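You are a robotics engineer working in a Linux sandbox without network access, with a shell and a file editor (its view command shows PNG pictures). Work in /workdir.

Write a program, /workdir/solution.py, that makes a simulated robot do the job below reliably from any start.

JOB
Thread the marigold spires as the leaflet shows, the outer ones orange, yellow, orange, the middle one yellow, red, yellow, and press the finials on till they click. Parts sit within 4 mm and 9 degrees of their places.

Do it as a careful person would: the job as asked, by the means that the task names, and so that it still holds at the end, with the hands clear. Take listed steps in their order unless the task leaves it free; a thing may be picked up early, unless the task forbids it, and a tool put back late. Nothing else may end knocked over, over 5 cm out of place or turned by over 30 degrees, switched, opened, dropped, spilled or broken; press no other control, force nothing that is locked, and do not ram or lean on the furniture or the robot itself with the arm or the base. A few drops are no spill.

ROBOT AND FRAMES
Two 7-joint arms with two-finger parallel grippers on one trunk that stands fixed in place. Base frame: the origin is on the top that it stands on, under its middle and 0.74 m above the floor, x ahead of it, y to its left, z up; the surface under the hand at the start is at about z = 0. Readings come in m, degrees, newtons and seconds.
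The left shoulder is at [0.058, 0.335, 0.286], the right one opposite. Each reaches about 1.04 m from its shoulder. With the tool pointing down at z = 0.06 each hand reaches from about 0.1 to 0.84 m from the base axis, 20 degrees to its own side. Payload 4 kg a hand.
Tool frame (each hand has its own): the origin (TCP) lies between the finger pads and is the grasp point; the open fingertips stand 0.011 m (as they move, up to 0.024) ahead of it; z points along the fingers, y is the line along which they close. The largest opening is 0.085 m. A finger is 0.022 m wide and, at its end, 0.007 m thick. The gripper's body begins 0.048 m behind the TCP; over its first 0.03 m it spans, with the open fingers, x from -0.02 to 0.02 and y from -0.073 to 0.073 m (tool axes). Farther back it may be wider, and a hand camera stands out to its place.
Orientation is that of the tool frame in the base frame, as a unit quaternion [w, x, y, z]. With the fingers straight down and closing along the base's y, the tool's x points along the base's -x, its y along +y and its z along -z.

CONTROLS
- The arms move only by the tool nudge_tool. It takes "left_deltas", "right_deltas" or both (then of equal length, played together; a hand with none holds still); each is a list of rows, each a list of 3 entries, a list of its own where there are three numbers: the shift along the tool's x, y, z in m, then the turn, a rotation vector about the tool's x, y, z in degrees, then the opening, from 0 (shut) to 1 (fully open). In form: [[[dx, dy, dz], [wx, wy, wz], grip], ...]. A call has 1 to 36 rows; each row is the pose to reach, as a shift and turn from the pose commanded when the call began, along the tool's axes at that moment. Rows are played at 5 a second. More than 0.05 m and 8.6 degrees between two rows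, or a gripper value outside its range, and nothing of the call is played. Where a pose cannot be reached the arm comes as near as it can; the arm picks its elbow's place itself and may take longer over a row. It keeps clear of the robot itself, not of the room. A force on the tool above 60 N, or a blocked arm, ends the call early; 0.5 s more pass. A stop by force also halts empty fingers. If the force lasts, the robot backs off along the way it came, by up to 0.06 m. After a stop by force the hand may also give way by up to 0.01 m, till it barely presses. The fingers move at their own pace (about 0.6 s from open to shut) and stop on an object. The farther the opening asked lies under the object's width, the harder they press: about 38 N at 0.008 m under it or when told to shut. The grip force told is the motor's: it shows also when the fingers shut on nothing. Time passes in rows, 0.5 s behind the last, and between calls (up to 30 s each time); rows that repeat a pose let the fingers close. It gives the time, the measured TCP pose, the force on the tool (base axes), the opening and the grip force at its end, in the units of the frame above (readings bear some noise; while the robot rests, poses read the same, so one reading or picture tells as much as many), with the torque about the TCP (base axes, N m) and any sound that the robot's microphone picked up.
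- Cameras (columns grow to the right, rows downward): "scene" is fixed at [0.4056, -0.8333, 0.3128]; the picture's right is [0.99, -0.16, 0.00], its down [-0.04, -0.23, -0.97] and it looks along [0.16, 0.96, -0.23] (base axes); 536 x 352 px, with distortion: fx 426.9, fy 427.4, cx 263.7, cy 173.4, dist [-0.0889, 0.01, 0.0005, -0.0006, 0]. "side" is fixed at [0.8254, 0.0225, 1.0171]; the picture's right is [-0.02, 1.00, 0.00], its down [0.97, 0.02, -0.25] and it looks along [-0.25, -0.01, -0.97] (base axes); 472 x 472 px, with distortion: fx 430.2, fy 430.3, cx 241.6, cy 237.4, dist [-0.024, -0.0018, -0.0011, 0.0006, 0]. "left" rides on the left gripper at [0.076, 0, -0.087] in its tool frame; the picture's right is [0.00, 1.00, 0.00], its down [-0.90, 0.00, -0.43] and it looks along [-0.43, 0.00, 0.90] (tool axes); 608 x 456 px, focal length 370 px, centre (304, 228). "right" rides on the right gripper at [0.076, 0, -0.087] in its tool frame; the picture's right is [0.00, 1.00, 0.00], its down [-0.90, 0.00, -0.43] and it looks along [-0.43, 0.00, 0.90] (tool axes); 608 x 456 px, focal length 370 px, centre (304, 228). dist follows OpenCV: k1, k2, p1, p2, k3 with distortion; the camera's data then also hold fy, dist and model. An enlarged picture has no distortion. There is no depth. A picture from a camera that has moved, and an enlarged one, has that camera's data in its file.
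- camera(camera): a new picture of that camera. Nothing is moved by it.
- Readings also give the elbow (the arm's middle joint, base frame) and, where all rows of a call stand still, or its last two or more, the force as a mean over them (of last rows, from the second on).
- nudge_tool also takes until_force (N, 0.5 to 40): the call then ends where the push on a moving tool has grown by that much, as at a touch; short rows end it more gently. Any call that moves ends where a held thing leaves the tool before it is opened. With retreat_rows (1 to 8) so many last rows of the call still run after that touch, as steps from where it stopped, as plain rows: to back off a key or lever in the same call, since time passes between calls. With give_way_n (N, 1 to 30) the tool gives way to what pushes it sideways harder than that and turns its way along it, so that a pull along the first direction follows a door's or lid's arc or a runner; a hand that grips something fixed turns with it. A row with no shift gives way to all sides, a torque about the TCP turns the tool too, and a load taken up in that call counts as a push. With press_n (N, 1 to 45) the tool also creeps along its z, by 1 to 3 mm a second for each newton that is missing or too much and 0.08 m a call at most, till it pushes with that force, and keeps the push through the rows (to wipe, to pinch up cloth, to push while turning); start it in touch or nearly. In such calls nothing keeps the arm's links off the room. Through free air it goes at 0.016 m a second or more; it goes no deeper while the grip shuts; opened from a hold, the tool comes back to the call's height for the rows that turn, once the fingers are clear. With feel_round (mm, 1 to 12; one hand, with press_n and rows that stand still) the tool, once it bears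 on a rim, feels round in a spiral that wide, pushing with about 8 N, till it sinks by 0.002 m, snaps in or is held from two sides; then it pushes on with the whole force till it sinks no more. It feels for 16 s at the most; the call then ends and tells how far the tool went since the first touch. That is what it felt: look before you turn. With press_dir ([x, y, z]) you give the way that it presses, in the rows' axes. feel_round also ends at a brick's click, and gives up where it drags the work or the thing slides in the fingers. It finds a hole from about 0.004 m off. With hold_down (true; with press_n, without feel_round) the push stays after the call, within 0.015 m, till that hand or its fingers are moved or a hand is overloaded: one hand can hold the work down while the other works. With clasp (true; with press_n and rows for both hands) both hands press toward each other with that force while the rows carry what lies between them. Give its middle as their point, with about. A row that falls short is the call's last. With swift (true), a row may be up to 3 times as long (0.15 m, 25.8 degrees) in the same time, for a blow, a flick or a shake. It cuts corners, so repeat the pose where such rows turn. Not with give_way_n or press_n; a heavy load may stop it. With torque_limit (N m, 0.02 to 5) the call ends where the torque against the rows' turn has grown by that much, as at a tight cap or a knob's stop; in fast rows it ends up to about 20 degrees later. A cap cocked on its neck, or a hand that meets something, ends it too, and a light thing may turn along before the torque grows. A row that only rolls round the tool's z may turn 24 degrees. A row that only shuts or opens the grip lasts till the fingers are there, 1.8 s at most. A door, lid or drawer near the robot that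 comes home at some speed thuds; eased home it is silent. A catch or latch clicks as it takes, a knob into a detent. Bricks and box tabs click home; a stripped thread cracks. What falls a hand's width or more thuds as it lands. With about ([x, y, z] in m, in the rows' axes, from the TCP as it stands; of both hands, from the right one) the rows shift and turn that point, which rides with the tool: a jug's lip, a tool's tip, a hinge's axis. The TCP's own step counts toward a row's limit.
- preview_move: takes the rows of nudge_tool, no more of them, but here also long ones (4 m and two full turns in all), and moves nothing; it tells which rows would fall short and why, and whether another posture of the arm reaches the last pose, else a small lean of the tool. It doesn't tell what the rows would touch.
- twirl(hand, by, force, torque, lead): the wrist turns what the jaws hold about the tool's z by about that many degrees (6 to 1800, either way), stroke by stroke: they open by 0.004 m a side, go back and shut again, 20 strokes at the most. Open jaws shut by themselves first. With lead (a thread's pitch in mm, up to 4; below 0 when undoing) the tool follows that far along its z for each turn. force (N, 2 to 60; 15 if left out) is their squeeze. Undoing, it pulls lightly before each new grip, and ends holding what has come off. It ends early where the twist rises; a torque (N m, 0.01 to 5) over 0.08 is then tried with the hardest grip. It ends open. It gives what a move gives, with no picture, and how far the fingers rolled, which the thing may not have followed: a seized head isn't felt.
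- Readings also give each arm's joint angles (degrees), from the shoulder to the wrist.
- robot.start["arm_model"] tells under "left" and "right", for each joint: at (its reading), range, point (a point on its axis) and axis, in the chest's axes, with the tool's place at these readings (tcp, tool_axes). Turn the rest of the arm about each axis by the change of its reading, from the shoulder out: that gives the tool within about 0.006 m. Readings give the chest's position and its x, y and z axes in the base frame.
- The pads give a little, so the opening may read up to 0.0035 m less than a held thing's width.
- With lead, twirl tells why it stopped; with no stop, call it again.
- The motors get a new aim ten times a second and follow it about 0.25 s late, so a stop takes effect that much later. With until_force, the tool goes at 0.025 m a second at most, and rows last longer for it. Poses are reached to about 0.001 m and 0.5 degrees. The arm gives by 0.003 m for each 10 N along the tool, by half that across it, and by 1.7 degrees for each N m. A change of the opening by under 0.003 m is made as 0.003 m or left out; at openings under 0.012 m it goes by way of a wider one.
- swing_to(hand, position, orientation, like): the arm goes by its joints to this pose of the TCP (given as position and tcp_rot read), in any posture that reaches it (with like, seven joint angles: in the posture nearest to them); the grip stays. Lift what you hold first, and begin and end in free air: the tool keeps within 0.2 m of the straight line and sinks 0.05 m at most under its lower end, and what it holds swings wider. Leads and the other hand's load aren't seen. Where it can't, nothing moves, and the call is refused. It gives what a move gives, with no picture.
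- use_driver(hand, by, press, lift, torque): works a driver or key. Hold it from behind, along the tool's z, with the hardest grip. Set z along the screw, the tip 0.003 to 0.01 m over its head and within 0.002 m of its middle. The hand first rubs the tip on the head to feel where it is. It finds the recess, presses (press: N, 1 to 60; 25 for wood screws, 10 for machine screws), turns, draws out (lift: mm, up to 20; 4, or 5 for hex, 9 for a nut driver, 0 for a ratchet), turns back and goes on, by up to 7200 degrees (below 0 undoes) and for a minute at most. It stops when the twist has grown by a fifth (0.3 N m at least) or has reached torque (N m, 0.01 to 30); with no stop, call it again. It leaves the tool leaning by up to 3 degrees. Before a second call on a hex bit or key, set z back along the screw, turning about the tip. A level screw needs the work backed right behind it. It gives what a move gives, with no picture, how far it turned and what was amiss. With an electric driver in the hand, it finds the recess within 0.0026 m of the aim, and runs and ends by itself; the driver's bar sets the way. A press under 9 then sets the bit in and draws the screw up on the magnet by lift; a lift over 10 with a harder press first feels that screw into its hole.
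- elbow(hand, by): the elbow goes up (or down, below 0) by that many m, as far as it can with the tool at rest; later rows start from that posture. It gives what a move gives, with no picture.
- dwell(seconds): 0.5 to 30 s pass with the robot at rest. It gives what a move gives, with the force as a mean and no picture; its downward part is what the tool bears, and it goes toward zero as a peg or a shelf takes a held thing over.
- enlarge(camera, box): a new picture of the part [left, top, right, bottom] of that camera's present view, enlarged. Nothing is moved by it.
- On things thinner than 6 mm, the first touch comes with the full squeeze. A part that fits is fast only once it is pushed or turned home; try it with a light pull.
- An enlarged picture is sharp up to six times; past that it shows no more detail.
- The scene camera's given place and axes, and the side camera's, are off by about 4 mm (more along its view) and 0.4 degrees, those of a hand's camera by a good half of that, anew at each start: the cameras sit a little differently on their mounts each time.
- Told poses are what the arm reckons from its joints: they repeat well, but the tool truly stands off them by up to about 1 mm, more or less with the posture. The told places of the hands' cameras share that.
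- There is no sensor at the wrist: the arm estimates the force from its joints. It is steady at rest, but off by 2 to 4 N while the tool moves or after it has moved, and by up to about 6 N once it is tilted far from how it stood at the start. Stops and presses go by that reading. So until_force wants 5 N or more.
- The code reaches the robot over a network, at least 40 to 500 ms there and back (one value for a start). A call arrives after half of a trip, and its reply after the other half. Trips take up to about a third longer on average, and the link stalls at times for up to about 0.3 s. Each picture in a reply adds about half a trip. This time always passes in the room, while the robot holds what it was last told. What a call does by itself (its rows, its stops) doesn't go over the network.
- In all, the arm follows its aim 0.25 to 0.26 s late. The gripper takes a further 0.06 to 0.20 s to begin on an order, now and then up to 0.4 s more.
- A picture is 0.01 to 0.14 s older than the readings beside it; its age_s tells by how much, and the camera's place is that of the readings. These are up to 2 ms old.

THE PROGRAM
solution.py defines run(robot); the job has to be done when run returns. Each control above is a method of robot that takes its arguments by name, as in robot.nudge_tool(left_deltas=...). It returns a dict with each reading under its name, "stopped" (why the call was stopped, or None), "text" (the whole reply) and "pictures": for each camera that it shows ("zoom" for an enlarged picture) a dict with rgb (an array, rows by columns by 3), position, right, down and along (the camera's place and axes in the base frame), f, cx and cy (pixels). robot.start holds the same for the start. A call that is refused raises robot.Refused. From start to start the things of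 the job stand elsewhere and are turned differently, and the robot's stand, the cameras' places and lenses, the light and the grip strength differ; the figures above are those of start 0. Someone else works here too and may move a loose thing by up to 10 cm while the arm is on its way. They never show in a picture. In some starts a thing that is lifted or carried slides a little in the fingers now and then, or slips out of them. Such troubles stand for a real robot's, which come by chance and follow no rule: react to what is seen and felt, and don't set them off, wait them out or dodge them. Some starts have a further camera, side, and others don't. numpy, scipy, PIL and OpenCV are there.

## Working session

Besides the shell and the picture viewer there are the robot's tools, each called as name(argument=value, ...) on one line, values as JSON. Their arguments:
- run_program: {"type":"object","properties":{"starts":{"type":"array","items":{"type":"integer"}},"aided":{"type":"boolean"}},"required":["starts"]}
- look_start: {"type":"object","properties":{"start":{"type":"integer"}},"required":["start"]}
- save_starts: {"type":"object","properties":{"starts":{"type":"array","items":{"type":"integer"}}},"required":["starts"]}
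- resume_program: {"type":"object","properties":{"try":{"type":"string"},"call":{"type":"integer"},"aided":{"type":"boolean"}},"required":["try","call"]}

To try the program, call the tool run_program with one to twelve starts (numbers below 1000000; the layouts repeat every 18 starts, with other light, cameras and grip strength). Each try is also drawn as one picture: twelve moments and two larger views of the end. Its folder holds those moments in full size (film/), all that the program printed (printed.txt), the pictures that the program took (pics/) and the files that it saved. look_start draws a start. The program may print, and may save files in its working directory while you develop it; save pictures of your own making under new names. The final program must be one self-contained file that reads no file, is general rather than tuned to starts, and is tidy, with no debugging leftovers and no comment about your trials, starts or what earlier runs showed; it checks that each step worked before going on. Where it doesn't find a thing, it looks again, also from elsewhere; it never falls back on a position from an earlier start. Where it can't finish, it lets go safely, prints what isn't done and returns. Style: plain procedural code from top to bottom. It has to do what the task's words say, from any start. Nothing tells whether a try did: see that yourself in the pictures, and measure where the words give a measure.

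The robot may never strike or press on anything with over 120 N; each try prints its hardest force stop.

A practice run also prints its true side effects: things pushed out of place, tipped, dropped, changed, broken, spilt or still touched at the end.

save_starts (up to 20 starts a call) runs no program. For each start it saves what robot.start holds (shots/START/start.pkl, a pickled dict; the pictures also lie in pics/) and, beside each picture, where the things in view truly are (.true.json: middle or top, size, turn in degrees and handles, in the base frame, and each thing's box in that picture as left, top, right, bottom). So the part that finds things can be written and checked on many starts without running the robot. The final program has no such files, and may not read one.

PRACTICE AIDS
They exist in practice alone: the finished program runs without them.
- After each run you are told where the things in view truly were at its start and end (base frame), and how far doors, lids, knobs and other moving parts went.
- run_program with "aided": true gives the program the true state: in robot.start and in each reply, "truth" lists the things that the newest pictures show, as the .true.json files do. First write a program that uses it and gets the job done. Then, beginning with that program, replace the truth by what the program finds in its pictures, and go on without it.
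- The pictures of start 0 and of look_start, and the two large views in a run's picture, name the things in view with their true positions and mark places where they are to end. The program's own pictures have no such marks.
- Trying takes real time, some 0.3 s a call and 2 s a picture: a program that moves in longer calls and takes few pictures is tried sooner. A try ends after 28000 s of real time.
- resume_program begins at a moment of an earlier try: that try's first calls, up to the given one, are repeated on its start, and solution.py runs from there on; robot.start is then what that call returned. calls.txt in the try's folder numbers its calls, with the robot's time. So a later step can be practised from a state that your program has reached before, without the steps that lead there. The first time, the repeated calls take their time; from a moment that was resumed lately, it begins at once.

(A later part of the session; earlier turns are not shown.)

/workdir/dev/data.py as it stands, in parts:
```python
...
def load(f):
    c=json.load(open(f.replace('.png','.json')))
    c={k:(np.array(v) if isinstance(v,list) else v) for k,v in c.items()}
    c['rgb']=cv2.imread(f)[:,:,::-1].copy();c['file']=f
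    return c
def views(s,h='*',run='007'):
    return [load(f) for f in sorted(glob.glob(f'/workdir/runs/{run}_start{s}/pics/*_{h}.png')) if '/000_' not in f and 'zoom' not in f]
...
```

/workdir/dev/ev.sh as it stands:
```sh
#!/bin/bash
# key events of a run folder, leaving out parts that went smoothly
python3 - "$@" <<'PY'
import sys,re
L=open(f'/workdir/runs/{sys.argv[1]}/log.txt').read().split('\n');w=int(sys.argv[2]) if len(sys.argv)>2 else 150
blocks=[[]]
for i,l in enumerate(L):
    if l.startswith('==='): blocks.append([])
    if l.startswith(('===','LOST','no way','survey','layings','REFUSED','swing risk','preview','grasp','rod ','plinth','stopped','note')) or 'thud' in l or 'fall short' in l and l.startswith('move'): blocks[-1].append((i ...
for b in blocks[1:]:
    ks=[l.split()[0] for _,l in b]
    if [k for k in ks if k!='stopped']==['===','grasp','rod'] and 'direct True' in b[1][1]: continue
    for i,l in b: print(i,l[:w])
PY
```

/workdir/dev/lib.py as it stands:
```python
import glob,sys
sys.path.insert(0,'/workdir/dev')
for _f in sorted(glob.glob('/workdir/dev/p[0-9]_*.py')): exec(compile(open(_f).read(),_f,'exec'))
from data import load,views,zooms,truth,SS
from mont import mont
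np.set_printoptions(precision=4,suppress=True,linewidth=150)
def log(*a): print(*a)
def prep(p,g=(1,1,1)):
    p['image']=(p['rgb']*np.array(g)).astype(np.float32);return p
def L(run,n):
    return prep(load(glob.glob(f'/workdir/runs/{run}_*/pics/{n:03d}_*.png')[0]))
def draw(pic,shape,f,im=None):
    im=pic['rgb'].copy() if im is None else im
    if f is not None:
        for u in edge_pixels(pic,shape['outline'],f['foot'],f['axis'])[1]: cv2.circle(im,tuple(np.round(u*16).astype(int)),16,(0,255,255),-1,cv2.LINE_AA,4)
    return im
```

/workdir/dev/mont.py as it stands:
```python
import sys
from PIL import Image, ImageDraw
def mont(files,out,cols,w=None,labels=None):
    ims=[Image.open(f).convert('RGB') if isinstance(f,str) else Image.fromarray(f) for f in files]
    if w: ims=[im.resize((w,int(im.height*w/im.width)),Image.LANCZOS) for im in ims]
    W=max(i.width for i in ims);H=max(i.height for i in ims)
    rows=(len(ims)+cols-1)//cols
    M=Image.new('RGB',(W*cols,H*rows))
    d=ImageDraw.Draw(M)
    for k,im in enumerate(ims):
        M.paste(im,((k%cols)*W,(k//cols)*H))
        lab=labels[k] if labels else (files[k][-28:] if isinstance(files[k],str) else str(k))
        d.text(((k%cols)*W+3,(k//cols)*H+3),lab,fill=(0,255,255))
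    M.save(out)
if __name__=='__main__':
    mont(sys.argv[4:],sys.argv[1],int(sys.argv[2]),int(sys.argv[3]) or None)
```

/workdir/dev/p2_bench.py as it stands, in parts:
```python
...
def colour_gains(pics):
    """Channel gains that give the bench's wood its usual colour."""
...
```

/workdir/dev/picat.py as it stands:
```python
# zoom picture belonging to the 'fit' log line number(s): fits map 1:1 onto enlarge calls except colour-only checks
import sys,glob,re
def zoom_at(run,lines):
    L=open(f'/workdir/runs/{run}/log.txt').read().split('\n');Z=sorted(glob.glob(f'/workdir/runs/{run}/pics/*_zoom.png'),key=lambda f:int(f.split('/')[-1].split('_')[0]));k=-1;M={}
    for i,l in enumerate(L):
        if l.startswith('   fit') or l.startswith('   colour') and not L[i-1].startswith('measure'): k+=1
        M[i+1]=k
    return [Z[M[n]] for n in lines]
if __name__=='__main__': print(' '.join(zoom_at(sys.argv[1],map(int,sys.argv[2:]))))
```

View /tmp/m.png

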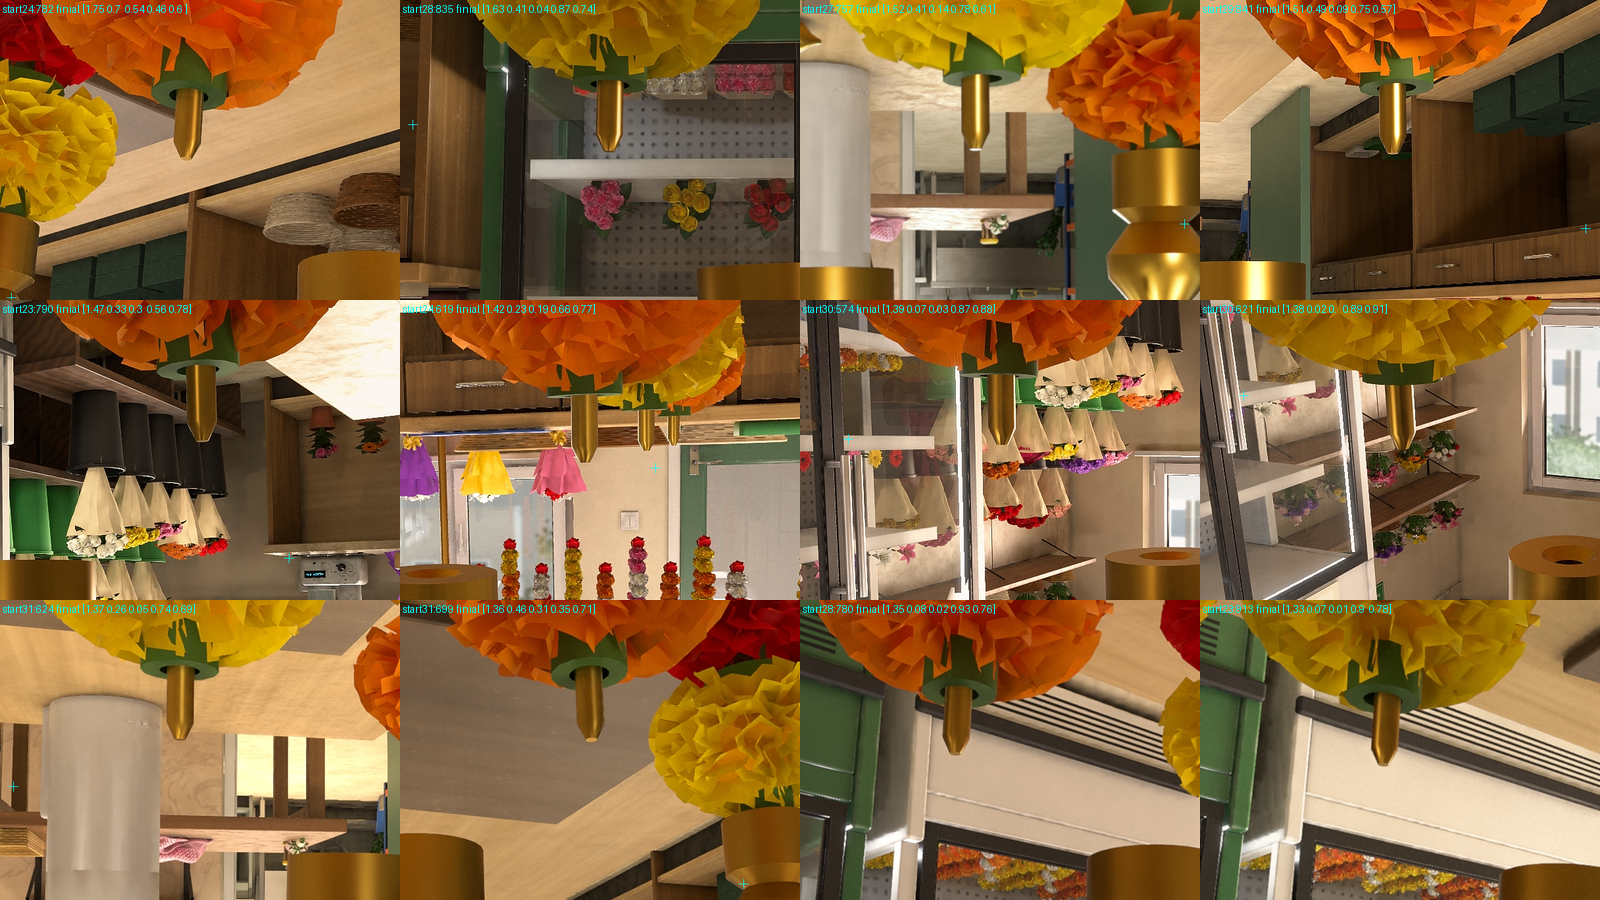

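```bash
cd /workdir; sed -n 403,414p runs/016_start23/log.txt | cut -c1-250; echo; sed -n 601,612p runs/016_start23/log.txt | cut -c1-250; echo; sed -n 265,278p runs/017_start29/log.txt | cut -c1-250; echo; sed -n 272,297p runs/017_start27/log.txt | cut -c1-250; dev/ev.sh 017_start34 160
```

```text
measure yellow [0.8398, 0.225, 0.0255] tilt 0.3 az 17 truth (3.4, [-2.2, -2.0, 1.5], 0)
   colour 0.84
grasp left slant 24 direct True cost 4.5764 z [0.3522, 0.2034, -0.9135] x [-0.7912, -0.4568, -0.4067]
move left 2 [0.8264, 0.2172, 0.0684] err [0.2, -0.7, 0.2] 0.5 F [0.0, -0.5, -0.5] 0.0636 0.0 [16, 66, 2, 44, 19, 54, 125] eo=0.00  t=448
move left 8 [0.8388, 0.2243, 0.0364] err [-0.3, 0.2, -0.8] 0.2 F [-0.1, 0.4, 0.6] 0.0636 0.0 [14, 70, 1, 40, 19, 53, 127] eo=0.00  t=450
   fit [0.8402, 0.2253, 0.0088] [0.0035, 0.0018, 1.0] agree 1.00 painted 0.17
move left 3 [0.8211, 0.2142, 0.0821] err [-0.4, -0.2, 1.0] 0.2 F [-0.4, -1.2, 0.1] 0.0636 0.0 [15, 64, 1, 45, 20, 55, 126] eo=0.00  t=452
move left 2 [0.8207, 0.214, 0.13] err [-0.2, 0.2, -0.4] 0.1 F [-0.5, -0.5, -0.2] 0.0636 0.2 [15, 62, 0, 42, 19, 60, 128] eo=0.00  t=453
swing left [0.4, 0.46, 0.4] err [0.1, 0.2, 0.2] dq [-35, -55, 0, 40, -19, 31, -108] off [2, 0, 4, 0, 0, 0, 2] dt=6.2  t=459
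move left 2 [0.4, 0.46, 0.4] err [0.3, 0.4, -0.1] 0.4 F [0.7, -0.3, 0.2] 0.0636 0.2 [-18, 7, 4, 82, -1, 91, 22] eo=0.00  t=461
move left 7 [0.34, 0.235, 0.39] err [-0.3, -0.8, -0.4] 0.5 F [-0.7, 0.9, -0.9] 0.0853 0.0 [-10, -5, -30, 95, 1, 86, -44] eo=0.02  t=463
move right 7 [0.34, -0.235, 0.39] err [-0.2, -0.1, 0.5] 0.5 F [1.0, 0.4, 0.8] 0.0853 0.1 [0, -6, -15, 97, -3, 84, 10] eo=0.01  t=463

measure orange [0.8308, 0.2022, 0.025] tilt 0.4 az 42 truth (3.0, [-2.2, -1.8, 1.0], 0)
   colour 0.86
grasp left slant 24 direct True cost 3.2462 z [0.3522, 0.2034, -0.9135] x [-0.7912, -0.4568, -0.4067]
move left 2 [0.8175, 0.1945, 0.0679] err [-0.2, -0.1, -0.7] 0.4 F [-0.4, -0.6, -0.9] 0.0644 0.1 [17, 66, 1, 44, 21, 55, 123] eo=0.00  t=662
move left 7 [0.8298, 0.2016, 0.0359] err [0.2, 0.3, 1.1] 0.5 F [-0.5, 0.4, 0.1] 0.0644 0.1 [16, 69, 1, 42, 21, 53, 123] eo=0.00  t=664
   fit [0.8318, 0.2029, 0.0082] [-0.0013, -0.0001, 1.0] agree 1.00 painted 0.21
move left 3 [0.8122, 0.1914, 0.0816] err [0.3, 0.4, -0.6] 0.4 F [0.3, 0.7, -0.1] 0.0644 0.0 [17, 64, 0, 45, 21, 56, 124] eo=0.00  t=666
move left 2 [0.8125, 0.1918, 0.13] err [-0.5, -0.4, 0.8] 0.1 F [-1.3, 0.0, -0.7] 0.0644 0.1 [17, 61, -1, 42, 20, 61, 126] eo=0.01  t=667
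swing left [0.4, 0.46, 0.4] err [-0.2, -0.2, 0.5] dq [-37, -55, 1, 40, -20, 30, -105] off [4, 0, 6, 0, -1, 0, 2] dt=6.2  t=673
move left 2 [0.4, 0.46, 0.4] err [0.0, -0.1, -0.4] 0.2 F [-0.2, -0.6, -0.6] 0.0644 0.1 [-16, 7, 6, 82, -1, 91, 22] eo=0.00  t=674
move left 7 [0.36, 0.22, 0.39] err [-0.2, 0.6, 0.5] 0.2 F [-0.4, 0.8, -1.9] 0.0853 0.2 [5, -2, -15, 94, 1, 84, -21] eo=0.01  t=676
move right 7 [0.36, -0.22, 0.39] err [-1.3, 0.5, 0.6] 0.3 F [0.3, -1.1, 0.7] 0.0853 0.0 [-27, -3, -46, 93, 0, 84, -19] eo=0.02  t=676

measure yellow [0.8349, 0.174, 0.0253] tilt 0.2 az -21 truth (2.7, [-2.1, -1.0, 1.3], 0)
   colour 0.86
grasp left slant 24 direct True cost 3.294 z [0.3522, 0.2034, -0.9135] x [-0.7912, -0.4568, -0.4067]
move left 2 [0.8215, 0.1663, 0.0682] err [0.1, -0.1, -0.3] 0.3 F [-0.3, 1.5, -0.7] 0.064 0.1 [19, 68, 1, 38, 20, 59, 122] eo=0.00  t=309
move left 7 [0.8339, 0.1734, 0.0362] err [-0.3, 0.2, -0.3] 0.1 F [-0.1, 1.3, 0.1] 0.064 0.1 [18, 72, 1, 36, 20, 57, 123] eo=0.00  t=311
   fit [0.8245, 0.1734, 0.0089] [0.1216, -0.0785, 0.9895] agree 0.50 painted 0.67
measure yellow [0.8265, 0.1722, 0.0247] tilt 8.3 az -33 truth (10.9, [-10.5, -2.8, 0.7], 0)
   colour 0.94
move left 3 [0.8163, 0.1632, 0.0819] err [0.3, -0.0, 0.9] 0.2 F [0.9, 1.7, -0.8] 0.064 0.1 [20, 66, 0, 40, 21, 59, 122] eo=0.00  t=313
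move left 2 [0.8166, 0.1632, 0.13] err [0.1, -0.1, -1.0] 0.1 F [-0.8, 1.0, -0.4] 0.064 0.1 [19, 64, 0, 37, 20, 64, 124] eo=0.00  t=314
swing left [0.4, 0.46, 0.4] err [-0.2, -0.1, 0.1] dq [-39, -57, 0, 46, -20, 27, -104] off [4, 0, 6, 0, -1, 0, 2] dt=6.1  t=320
move left 2 [0.4, 0.46, 0.4] err [0.0, 0.0, -0.1] 0.2 F [3.3, -0.3, 1.5] 0.064 0.0 [-16, 7, 6, 82, -1, 91, 22] eo=0.00  t=321
move left 7 [0.38, 0.205, 0.39] err [0.7, -0.9, 0.5] 0.4 F [-0.1, 0.4, 0.0] 0.0851 0.0 [6, 1, -15, 91, 0, 83, 4] eo=0.00  t=323
move right 7 [0.38, -0.205, 0.39] err [0.5, 0.4, -0.9] 0.2 F [0.2, -0.3, -0.6] 0.0851 0.0 [-12, 4, -39, 89, 6, 85, -52] eo=0.01  t=323

swing left [0.836, 0.224, 0.1368] err [-0.1, 0.4, 0.3] dq [-37, 33, -1, -48, -13, 0, -72] off [0, 0, 0, 0, -1, 0, 1] dt=4.4  t=329
move left 2 [0.836, 0.224, 0.1368] err [1.0, -0.3, 0.1] 0.3 F [-2.9, -0.4, 0.2] 0.064 0.0 [2, 68, 0, 26, -15, 72, -134] eo=0.00  t=330
   fit [0.8655, 0.1956, 0.0077] [-0.0072, -0.0, 1.0] agree 0.96 painted 1.00
measure yellow [0.8654, 0.1956, 0.0237] tilt 0.4 az -180 truth (1.5, [1.4, -0.4, -0.3], 0)
   colour 1.00
swing left [0.8438, 0.1984, 0.13] err [-0.1, -0.3, 0.5] dq [8, -7, 0, 19, 16, -21, 131] off [-1, 0, -1, 0, 1, 0, 0] dt=8.2  t=339
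move left 3 [0.8438, 0.1984, 0.0802] err [0.8, -0.2, -0.3] 0.5 F [-2.2, -1.3, 1.5] 0.064 0.0 [9, 63, -2, 48, 2, 45, -3] eo=0.01  t=340
   fit [0.8656, 0.2024, 0.0106] [-0.005, -0.1849, 0.9827] agree 0.97 painted 1.00
measure yellow [0.8655, 0.1995, 0.0263] tilt 10.7 az -92 truth (4.4, [1.5, 3.5, 2.3], 0)
   colour 1.00
grasp left slant -24 direct True cost 5.6074 z [0.4033, -0.0531, -0.9135] x [0.9057, -0.1192, 0.4067]
move left 4 [0.843, 0.1864, 0.0832] err [0.4, 0.5, 0.0] 0.1 F [-3.0, -0.9, 1.1] 0.064 0.1 [22, 67, 14, 40, 8, 54, -26] eo=0.02  t=342
   fit [0.8647, 0.1998, 0.0079] [0.0024, -0.0891, 0.996] agree 0.94 painted 1.00
measure yellow [0.8647, 0.1983, 0.0239] tilt 5.1 az -88 truth (2.4, [0.7, 2.3, -0.1], 0)
   colour 1.00
grasp left slant -24 direct True cost 6.9977 z [0.4091, 0.2101, -0.888] x [0.9065, 0.0175, 0.4218]
move left 4 [0.8433, 0.1997, 0.0803] err [-1.0, 0.1, -0.2] 0.2 F [-3.4, -1.7, -0.9] 0.064 0.1 [10, 63, -1, 48, 2, 44, -3] eo=0.01  t=344
   fit [0.8657, 0.2021, 0.0101] [-0.0216, -0.1785, 0.9837] agree 0.92 painted 1.00
measure yellow [0.8653, 0.1992, 0.0259] tilt 10.4 az -97 truth (4.0, [1.3, 3.2, 1.9], 0)
   colour 1.00
grasp left slant -24 direct True cost 4.7602 z [0.4033, -0.0531, -0.9135] x [0.9057, -0.1192, 0.4067]
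move left 2 [0.8423, 0.1998, 0.13] err [0.0, -0.2, 0.7] 0.0 F [-1.7, -0.9, -0.3] 0.064 0.0 [9, 60, -1, 46, 2, 50, -3] eo=0.01  t=346
swing left [0.4, 0.46, 0.4] err [-0.4, -0.1, -0.1] dq [-30, -53, 1, 37, -2, 40, 23] off [2, 0, 4, 0, 0, 0, 2] dt=3.3  t=349
move left 2 [0.4, 0.46, 0.4] err [0.1, -0.1, -0.3] 0.2 F [-0.7, 0.8, 0.4] 0.064 0.1 [-18, 7, 4, 82, 0, 91, 22] eo=0.00  t=350
move left 7 [0.38, 0.205, 0.39] err [1.3, -0.1, 1.1] 0.5 F [-2.5, -3.1, 1.1] 0.085 0.1 [4, 1, -16, 90, 0, 84, 4] eo=0.00  t=352
move right 7 [0.38, -0.205, 0.39] err [-1.1, 0.0, -1.2] 0.3 F [-0.1, 0.0, 0.4] 0.085 0.0 [-12, 3, -39, 89, 6, 85, -52] eo=0.01  t=352
221 ===  yellow rod [0.4543, 0.0588, 0.15] from [0.67, 0.2775, 0.008]
247 plinth 1.08 [0.4569, 0.0609, 0.0] 134
251 survey [('yellow', [0.605, 0.23], 0.95), ('yellow', [0.85, 0.17], 0.93), ('yellow', [0.742, 0.215], 0.92), ('orange', [0.655, 0.165], 0.91), ('orange', [0.705, 
680 ===  finial rod [0.395, 0.1182, 0.15] from [0.3291, -0.2818, 0.0171]
691 grasp left slant 48 direct True cost 1.3035 z [-0.1159, -0.6101, -0.7838] x [-0.1463, -0.77, 0.621]
698 LOST
719 plinth 0.92 [0.4568, 0.0573, 0.0] 134
723 survey [('finial', [0.327, -0.27], 0.72), ('finial', [0.512, 0.032], 0.59)]
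724 ===  finial rod [0.3978, 0.1185, 0.15] from [0.5125, 0.0325, 0.008]
745 plinth 0.87 [0.4585, 0.0555, 0.0] 134
749 survey [('finial', [0.327, -0.27], 0.72), ('finial', [0.512, 0.037], 0.76)]
750 ===  finial rod [0.3995, 0.1167, 0.15] from [0.5125, 0.0375, 0.008]
771 plinth 0.80 [0.4569, 0.0609, 0.0] 134
775 survey [('finial', [0.327, -0.27], 0.7), ('finial', [0.512, 0.032], 0.76)]
```

```bash
cd /workdir; grep -n "^survey" runs/017_start27/log.txt | head -3 | grep -o "('finial[^)]*)" | tr '\n' ' '; grep -n -E "^(===|grasp)" runs/017_start27/log.txt | head -8 | cut -c1-160; sed -n 1,40p runs/017_start27/log.txt | cut -c1-200 | grep -E "mat|plinth|leaflet"; python3 dev/mont.py /tmp/m.png 2 700 runs/017_start27/pics/000_scene.png runs/017_start27/pics/000_right.png $(ls runs/017_start27/pics/*_right.png | sed -n 2,3p)
```

```text
('finial', [0.372, -0.243], 0.73) ('finial', [0.197, -0.198], 0.75) ('finial', [0.362, -0.18], 0.68) ('finial', [0.37, -0.238], 0.73) ('finial', [0.16, -0.21], 0.73) ('finial', [0.362, -0.178], 0.69) ('finial', [0.37, -0.238], 0.72) ('finial', [0.16, -0.213], 0.72) ('finial', [0.362, -0.178], 0.65) 62:===  leaf rod [0.4702, -0.0105, 0.15] from [0.425, -0.1225, 0.008]
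74:grasp right slant 0 direct True cost 0.3005 z [0.0, 0.0, -1.0] x [0.0, 1.0, 0.0]
103:===  leaf rod [0.4791, 0.074, 0.15] from [0.265, -0.2125, 0.008]
122:grasp left slant 0 direct True cost 2.1782 z [0.0, 0.0, -1.0] x [0.9659, 0.2588, 0.0]
151:===  leaf rod [0.488, 0.1585, 0.15] from [0.305, -0.1425, 0.008]
186:===  leaf rod [0.49, 0.1557, 0.15] from [0.305, -0.225, 0.008]
201:grasp left slant 0 direct True cost 0.0008 z [0.0, 0.0, -1.0] x [1.0, -0.0, 0.0]
230:===  orange rod [0.4722, -0.0134, 0.15] from [0.75, 0.205, 0.008]
plinth 1.08 [0.4836, 0.0709, 0.0] 84
leaflet 2.28/1.26 [0.4144, 0.2373, 0.0] 42
mat 0.98 [0.3549, -0.1952, 0.0] 46
mat 0.95 [0.752, 0.2033, 0.0] 40
```

View /tmp/m.png

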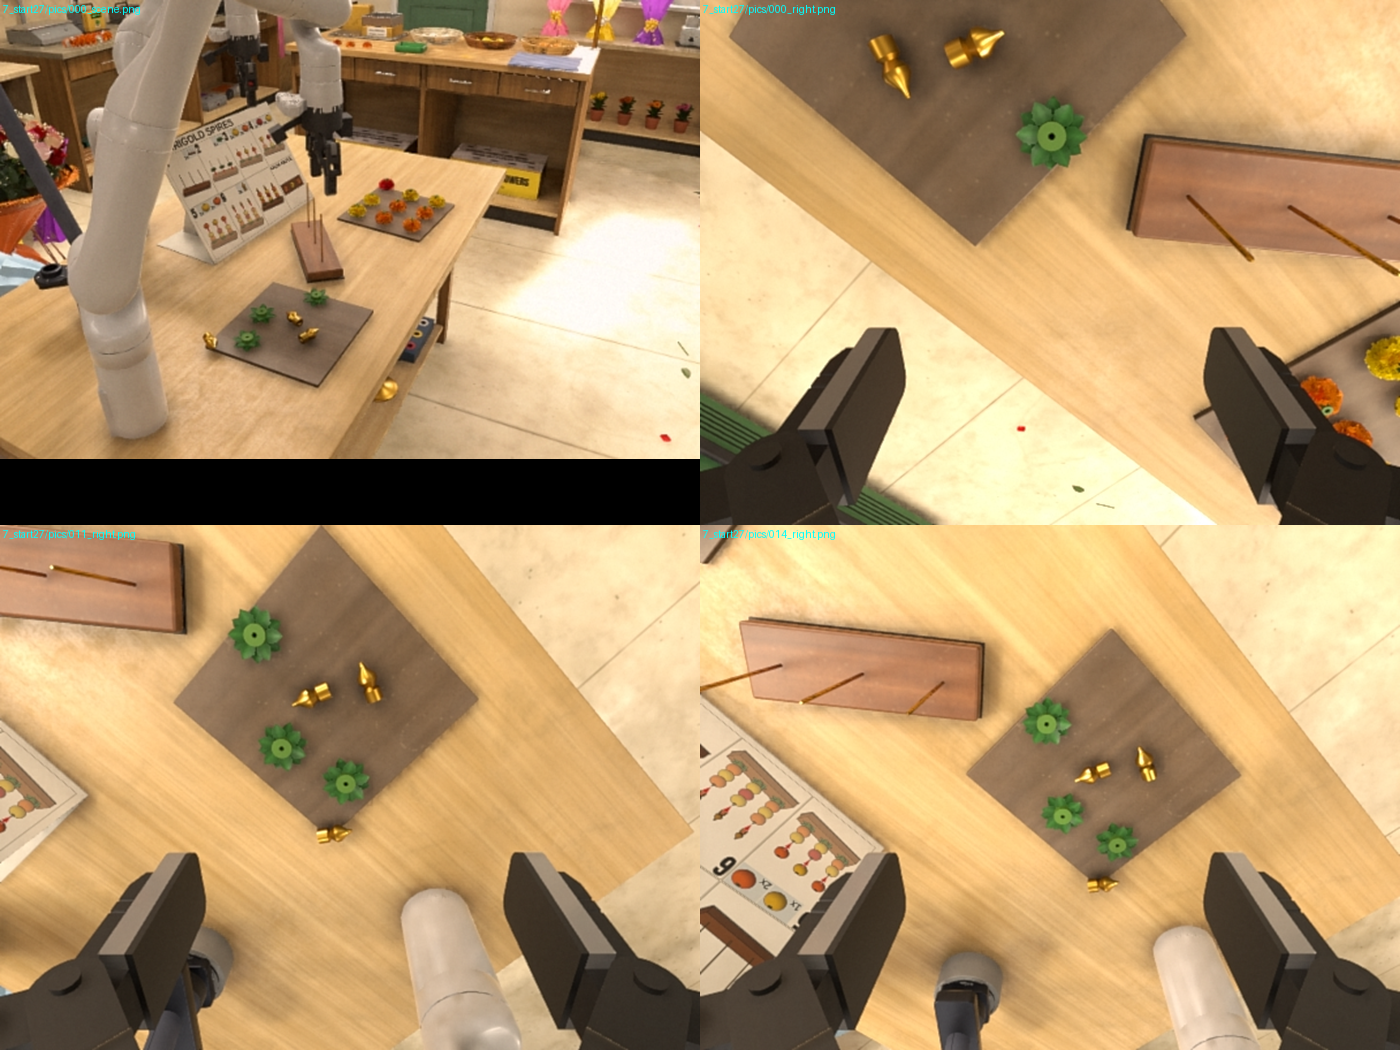

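```bash
cd /workdir; python3 dev/mont.py /tmp/m.png 3 520 $(python3 dev/picat.py 016_start23 408 606) $(python3 dev/picat.py 017_start29 270) $(ls runs/017_start34/pics/*_left.png | tail -7 | head -3); sed -n 688,700p runs/017_start34/log.txt | cut -c1-260;  sed -n 824,837p runs/016_start23/log.txt | cut -c1-200; sed -n 156,168p runs/017_start28/log.txt | cut -c1-200
```

```text
move left 3 [0.3402, -0.2223, 0.0742] err [0.1, 0.8, -0.1] 0.2 F [-0.5, -3.5, 0.2] 0.0357 0.0 [43, 47, -9, 99, -68, 25, 114] eo=0.04  t=716
   fit [0.3289, -0.2825, 0.018] [0.1871, 0.9809, 0.0534] agree 0.94 painted 0.94
measure finial [0.3329, -0.2619, 0.0191] tilt 86.9 az 79 truth (1.4, [-0.1, -0.9, 1.1], 87)
grasp left slant 48 direct True cost 1.3035 z [-0.1159, -0.6101, -0.7838] x [-0.1463, -0.77, 0.621]
move left 2 [0.3386, -0.2316, 0.0622] err [-0.3, -0.3, -0.0] 0.1 F [0.1, -1.3, 1.3] 0.0357 0.0 [42, 49, -12, 98, -71, 23, 117] eo=0.05  t=717
move left 7 [0.3345, -0.2533, 0.035] err [0.4, -0.5, 0.1] 0.1 F [0.1, -1.0, -0.9] 0.0357 0.0 [44, 54, -12, 95, -74, 21, 120] eo=0.05  t=719
   fit [0.3291, -0.2827, 0.0178] [0.1873, 0.9809, 0.0534] agree 0.95 painted 0.88
measure finial [0.3331, -0.2621, 0.0189] tilt 86.9 az 79 truth (1.5, [0.1, -1.1, 0.9], 87)
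move left 4 [0.3349, -0.2538, 0.0351] err [0.1, 0.2, -0.1] 0.0 F [0.1, -1.0, -0.8] 0.0213 29.8 [44, 54, -12, 95, -74, 21, 120] eo=0.05  t=721
move left 3 [0.335, -0.2536, 0.075] err [0.0, 0.2, -0.2] 0.0 F [0.1, -0.1, 2.5] 0.0075 0.0 [46, 48, -8, 95, -68, 25, 111] eo=0.03 ['stopped in row 3 (left hand): the held thing left the tool; the commanded pose is now the measured one'] t=722
LOST
move left 4 [0.335, -0.2534, 0.0748] err [0.0, 0.0, -0.1] 0.0 F [0.1, -0.1, 2.4] 0.0357 0.2 [46, 48, -8, 95, -68, 25, 111] eo=0.03  t=724
move left 3 [0.3409, -0.2225, 0.1136] err [0.2, 0.6, 0.2] 0.2 F [-1.5, -3.1, 1.9] 0.0357 0.0 [44, 42, -6, 99, -64, 29, 108] eo=0.02  t=725
grasp right slant 48 direct True cost 6.7148 z [-0.5727, 0.2601, -0.7774] x [-0.6069, 0.503, 0.6154]
move right 2 [0.4009, -0.3134, 0.0645] err [-0.1, 0.2, -0.1] 0.5 F [1.1, -1.4, 0.6] 0.0356 0.1 [-10, 51, -4, 91, -9, 76, 155] eo=0.02  t=943
move right 7 [0.3807, -0.3043, 0.0374] err [0.2, -1.0, 0.1] 0.4 F [1.4, -1.2, 1.9] 0.0356 0.0 [-8, 53, -3, 95, -10, 71, 156] eo=0.02  t=945
   fit [0.3529, -0.2894, 0.018] [0.8375, -0.5439, 0.0526] agree 0.89 painted 1.00
measure finial [0.3705, -0.3008, 0.0191] tilt 87.0 az -33 truth (1.7, [0.5, 1.2, 1.1], 87)
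move right 4 [0.3809, -0.3053, 0.0375] err [-0.4, 0.0, 0.0] 0.1 F [2.0, -1.7, 2.6] 0.0216 42.9 [-8, 53, -3, 95, -10, 71, 156] eo=0.02  t=947
move right 3 [0.3805, -0.3053, 0.0775] err [0.1, 0.4, 0.1] 0.1 F [0.0, -0.9, 0.8] 0.0216 42.6 [-9, 48, -4, 95, -9, 75, 154] eo=0.02  t=948
move right 2 [0.3493, -0.3078, 0.13] err [-0.8, -0.2, 0.2] 0.0 F [1.3, -0.5, 0.9] 0.0216 43.0 [-9, 40, -3, 100, -9, 78, 155] eo=0.01  t=950
swing right [0.3973, -0.2432, 0.1771] err [0.2, 0.0, -0.2] dq [39, -6, 2, -4, 28, 1, -48] off [-2, 0, -1, 0, 1, 0, 0] dt=3.3  t=953
swing right [0.4158, -0.0329, 0.3] err [4.4, -149.7, -86.8] dq [40, -6, 3, -5, 27, 2, -48] off [-29, 1, -3, 5, -19, -5, 32] dt=1.9 ['heard: thud', 'stopped (right hand): the held thing left the tool; 
swing right [0.42, -0.2, 0.36] err [0.1, 0.5, -0.4] dq [-20, -18, 3, -11, -28, 8, -112] off [2, 0, 4, 0, -1, 0, 2] dt=6.5  t=962
swing right [0.5071, 0.0445, 0.26] err [0.1, 0.7, 0.0] dq [40, 34, -4, -16, 48, -3, 86] off [-1, 0, -1, 1, 1, 0, 0] dt=5.3  t=967
move right 3 [0.5071, 0.0445, 0.2003] err [0.4, -0.9, -0.1] 0.5 F [-2.3, -0.1, 0.7] 0.0097 0.0 [62, 47, -1, 75, 50, 76, 60] eo=0.01  t=970
LOST
move left 2 [0.2119, -0.1329, 0.0604] err [-0.4, 0.5, 0.6] 0.3 F [-1.5, 0.5, 0.8] 0.0733 0.1 [81, 36, 5, 114, 23, 16, -54] eo=0.01  t=204
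move left 8 [0.2195, -0.1404, 0.0271] err [0.3, 0.0, -0.4] 0.4 F [-1.4, 1.4, 1.3] 0.0733 0.0 [82, 41, 7, 113, 23, 13, -55] eo=0.02  t=206
   fit [0.2226, -0.1437, 0.0058] [-0.2164, 0.213, 0.9528] agree 0.89 painted 1.00
measure leaf [0.2209, -0.142, 0.0134] tilt 17.7 az 135 truth (0.6, [-0.1, 0.0, -0.6], 17)
   colour 0.96
move left 4 [0.2198, -0.1404, 0.0267] err [-0.1, 0.1, 0.4] 0.1 F [-1.1, 1.5, 1.6] 0.054 26.1 [82, 41, 7, 113, 23, 13, -55] eo=0.02  t=208
move left 3 [0.2197, -0.1403, 0.0671] err [0.2, 0.0, -0.6] 0.1 F [-0.4, 1.7, 0.7] 0.054 25.6 [80, 36, 4, 112, 22, 19, -53] eo=0.01  t=209
move left 9 [0.1306, 0.1253, 0.3] err [1.0, 1.6, -0.2] 0.2 F [-1.1, 0.9, -0.4] 0.054 26.4 [84, -23, -2, 128, 12, 63, -46] eo=0.01  t=212
swing left [0.3159, -0.0166, 0.331] err [-121.3, 63.6, 1.2] dq [-27, 36, 1, -39, -6, 10, 20] off [12, -19, -2, 21, 3, -5, -10] dt=1.8 ['heard: thud', 'stopped (left hand): the held thing left the tool
swing left [0.42, 0.2, 0.36] err [0.8, 0.5, 0.4] dq [-49, 16, 3, -23, -9, 17, 16] off [1, 0, 2, 0, 0, 0, 1] dt=3.2  t=217
swing left [0.5982, 0.0193, 0.2147] err [-0.2, -0.4, -0.0] dq [9, 39, -2, -36, 1, -2, 13] off [-1, 0, -1, 1, 1, 0, 0] dt=2.6  t=220
move left 2 [0.5982, 0.0193, 0.2147] err [0.4, 0.2, 0.2] 0.5 F [0.1, -0.1, 0.0] 0.0471 0.0 [30, 48, -1, 50, 2, 82, -7] eo=0.01  t=221
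LOST
```

View /tmp/m.png

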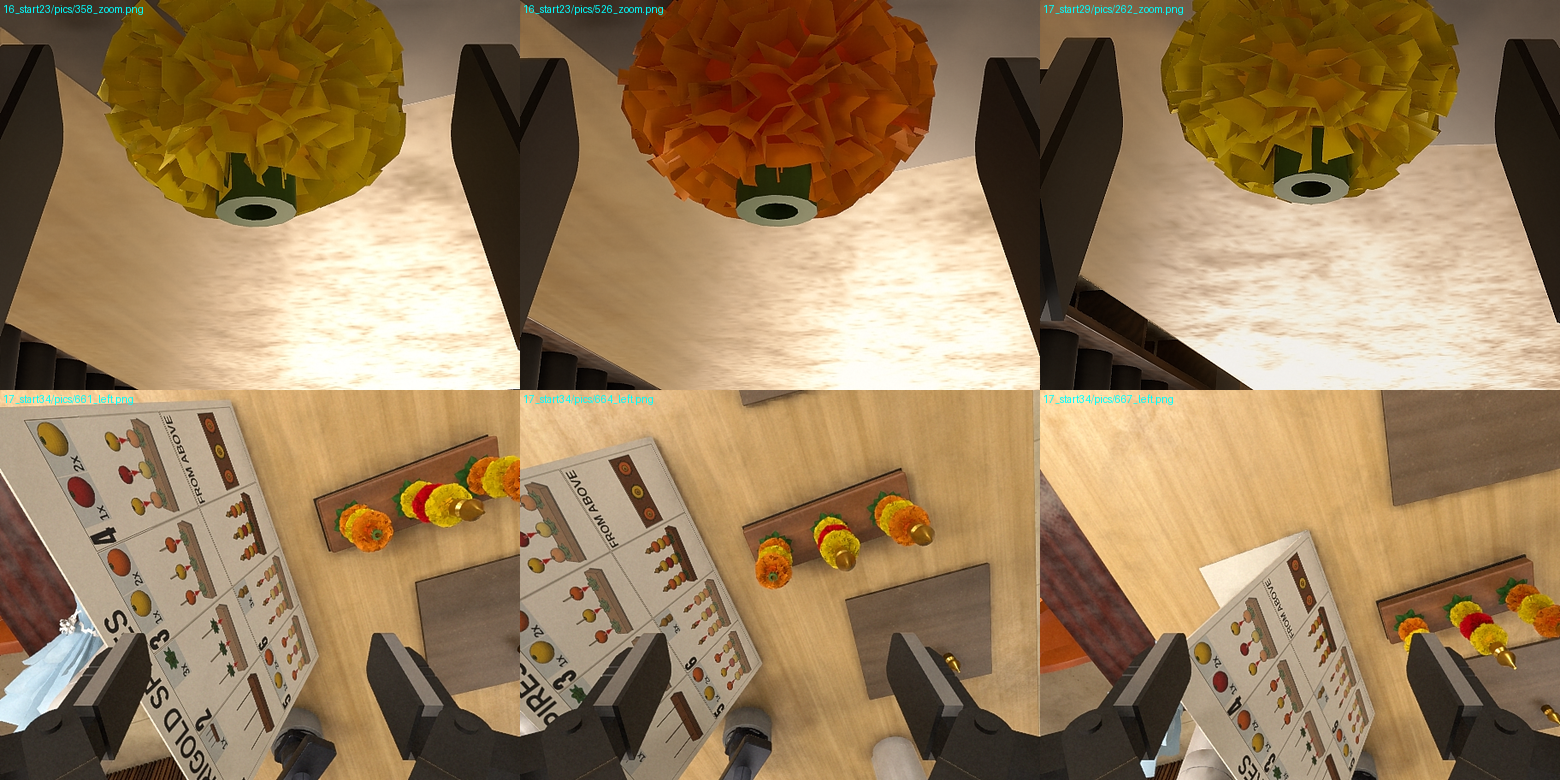

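```bash
cd /workdir/dev; cat ed.py; mkdir -p old4; cp p[0-9]_*.py old4/; python3 - <<'EOF'
import glob,re,numpy as np
# lateral force change during presses that clicked
for d in sorted(glob.glob('/workdir/runs/01[3467]_*')):
    L=open(d+'/log.txt').read().split('\n');o=[]
    for i,l in enumerate(L):
        if l.startswith('move') and 'snap' in l:
            j=i
            while L[j].startswith('move') and L[j].split()[2]=='2': j-=1
            F=np.array([eval(re.search(r' F (\[.*?\])',x)[1]) for x in L[j:i+1] if x.startswith('move')])
            D=F-F[0];o.append('%d:%.0f/%.1f'%(i-j,D[:,2].max(),np.hypot(D[:,0],D[:,1]).max()))
    print(d[-11:],o)
EOF
cat > t17.py <<'EOF'
from lib import *
for f,u in (('016_start23/pics/358_zoom.png',(232,210)),('016_start23/pics/526_zoom.png',(228,210)),('017_start29/pics/262_zoom.png',(246,189))):
    run=f.split('/')[0];p=load('/workdir/runs/'+f);G=colour_gains(views(run.split('start')[1],'left',run[:3])[:7]);k=p['rgb'].shape[1]/520
    print(G,(p['rgb'][int(u[1]*k),int(u[0]*k)]*G).round(),[(p['rgb'][int(v*k),int(w*k)]*G).round() for w,v in((400,300),(20,200),(450,50))])
EOF
python3 t17.py
```

```text
def sub(path, old, new, count=1):
    s = open(path).read()
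    assert s.count(old) >= 1, (path, old)
    open(path, 'w').write(s.replace(old, new, count))
def between(path, start, end, new):
    s = open(path).read()
    i = s.index(start); j = s.index(end, i) if end else len(s)
    open(path, 'w').write(s[:i] + new + s[j:])
H,P1,P2,P3,P4,P5,P6=['/workdir/dev/'+n for n in 'p0_head.py p1_fit.py p2_bench.py p3_plan.py p4_move.py p5_look.py p6_job.py'.split()]
/013_start1 []
013_start14 []
013_start17 ['7:20/5.9', '0:0/0.0', '8:17/3.1']
/013_start2 ['5:16/3.0', '5:16/1.3', '6:21/1.7']
/013_start3 ['7:20/4.5', '5:12/3.6', '6:22/3.3']
/013_start4 ['5:19/2.9', '4:12/4.0', '8:16/4.8']
/014_start1 ['6:17/2.8']
014_start14 []
014_start23 ['6:16/2.2', '8:26/4.9']
014_start24 []
014_start25 ['6:18/3.8', '5:16/5.3', '4:14/3.1']
014_start26 ['8:24/5.6']
/016_start1 ['5:18/1.4', '5:16/1.9', '5:14/3.7']
016_start14 ['5:9/2.2', '8:22/6.6', '6:20/1.9']
016_start23 ['7:18/4.8', '9:25/6.8', '6:20/4.6']
016_start24 ['5:15/3.6', '6:16/6.1', '6:19/5.5']
016_start26 ['8:26/5.4', '7:22/4.6', '6:14/3.0']
017_start27 ['4:11/1.5', '9:25/5.2']
017_start28 ['9:24/3.8', '9:24/7.2', '9:19/5.7']
017_start29 ['7:16/7.2', '7:20/5.2', '9:22/4.7']
017_start30 ['7:17/5.1', '7:20/4.8', '8:21/3.7']
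017_start31 ['6:19/3.6', '6:19/5.3', '6:19/3.3']
017_start33 ['5:12/2.2', '6:17/2.7', '6:17/5.9']
017_start34 ['9:28/2.5', '6:19/1.9', '5:19/1.7']
[1.     0.9847 0.9497] [119. 118.  84.] [array([250., 233., 196.]), array([51., 42., 29.]), array([130., 109.,  88.])]
[1.     0.9847 0.9497] [119. 118.  83.] [array([255., 251., 229.]), array([51., 39., 28.]), array([126., 105.,  85.])]
[1.     1.0022 0.9689] [134. 131. 102.] [array([237., 214., 181.]), array([43., 33., 21.]), array([109.,  93.,  78.])]
```

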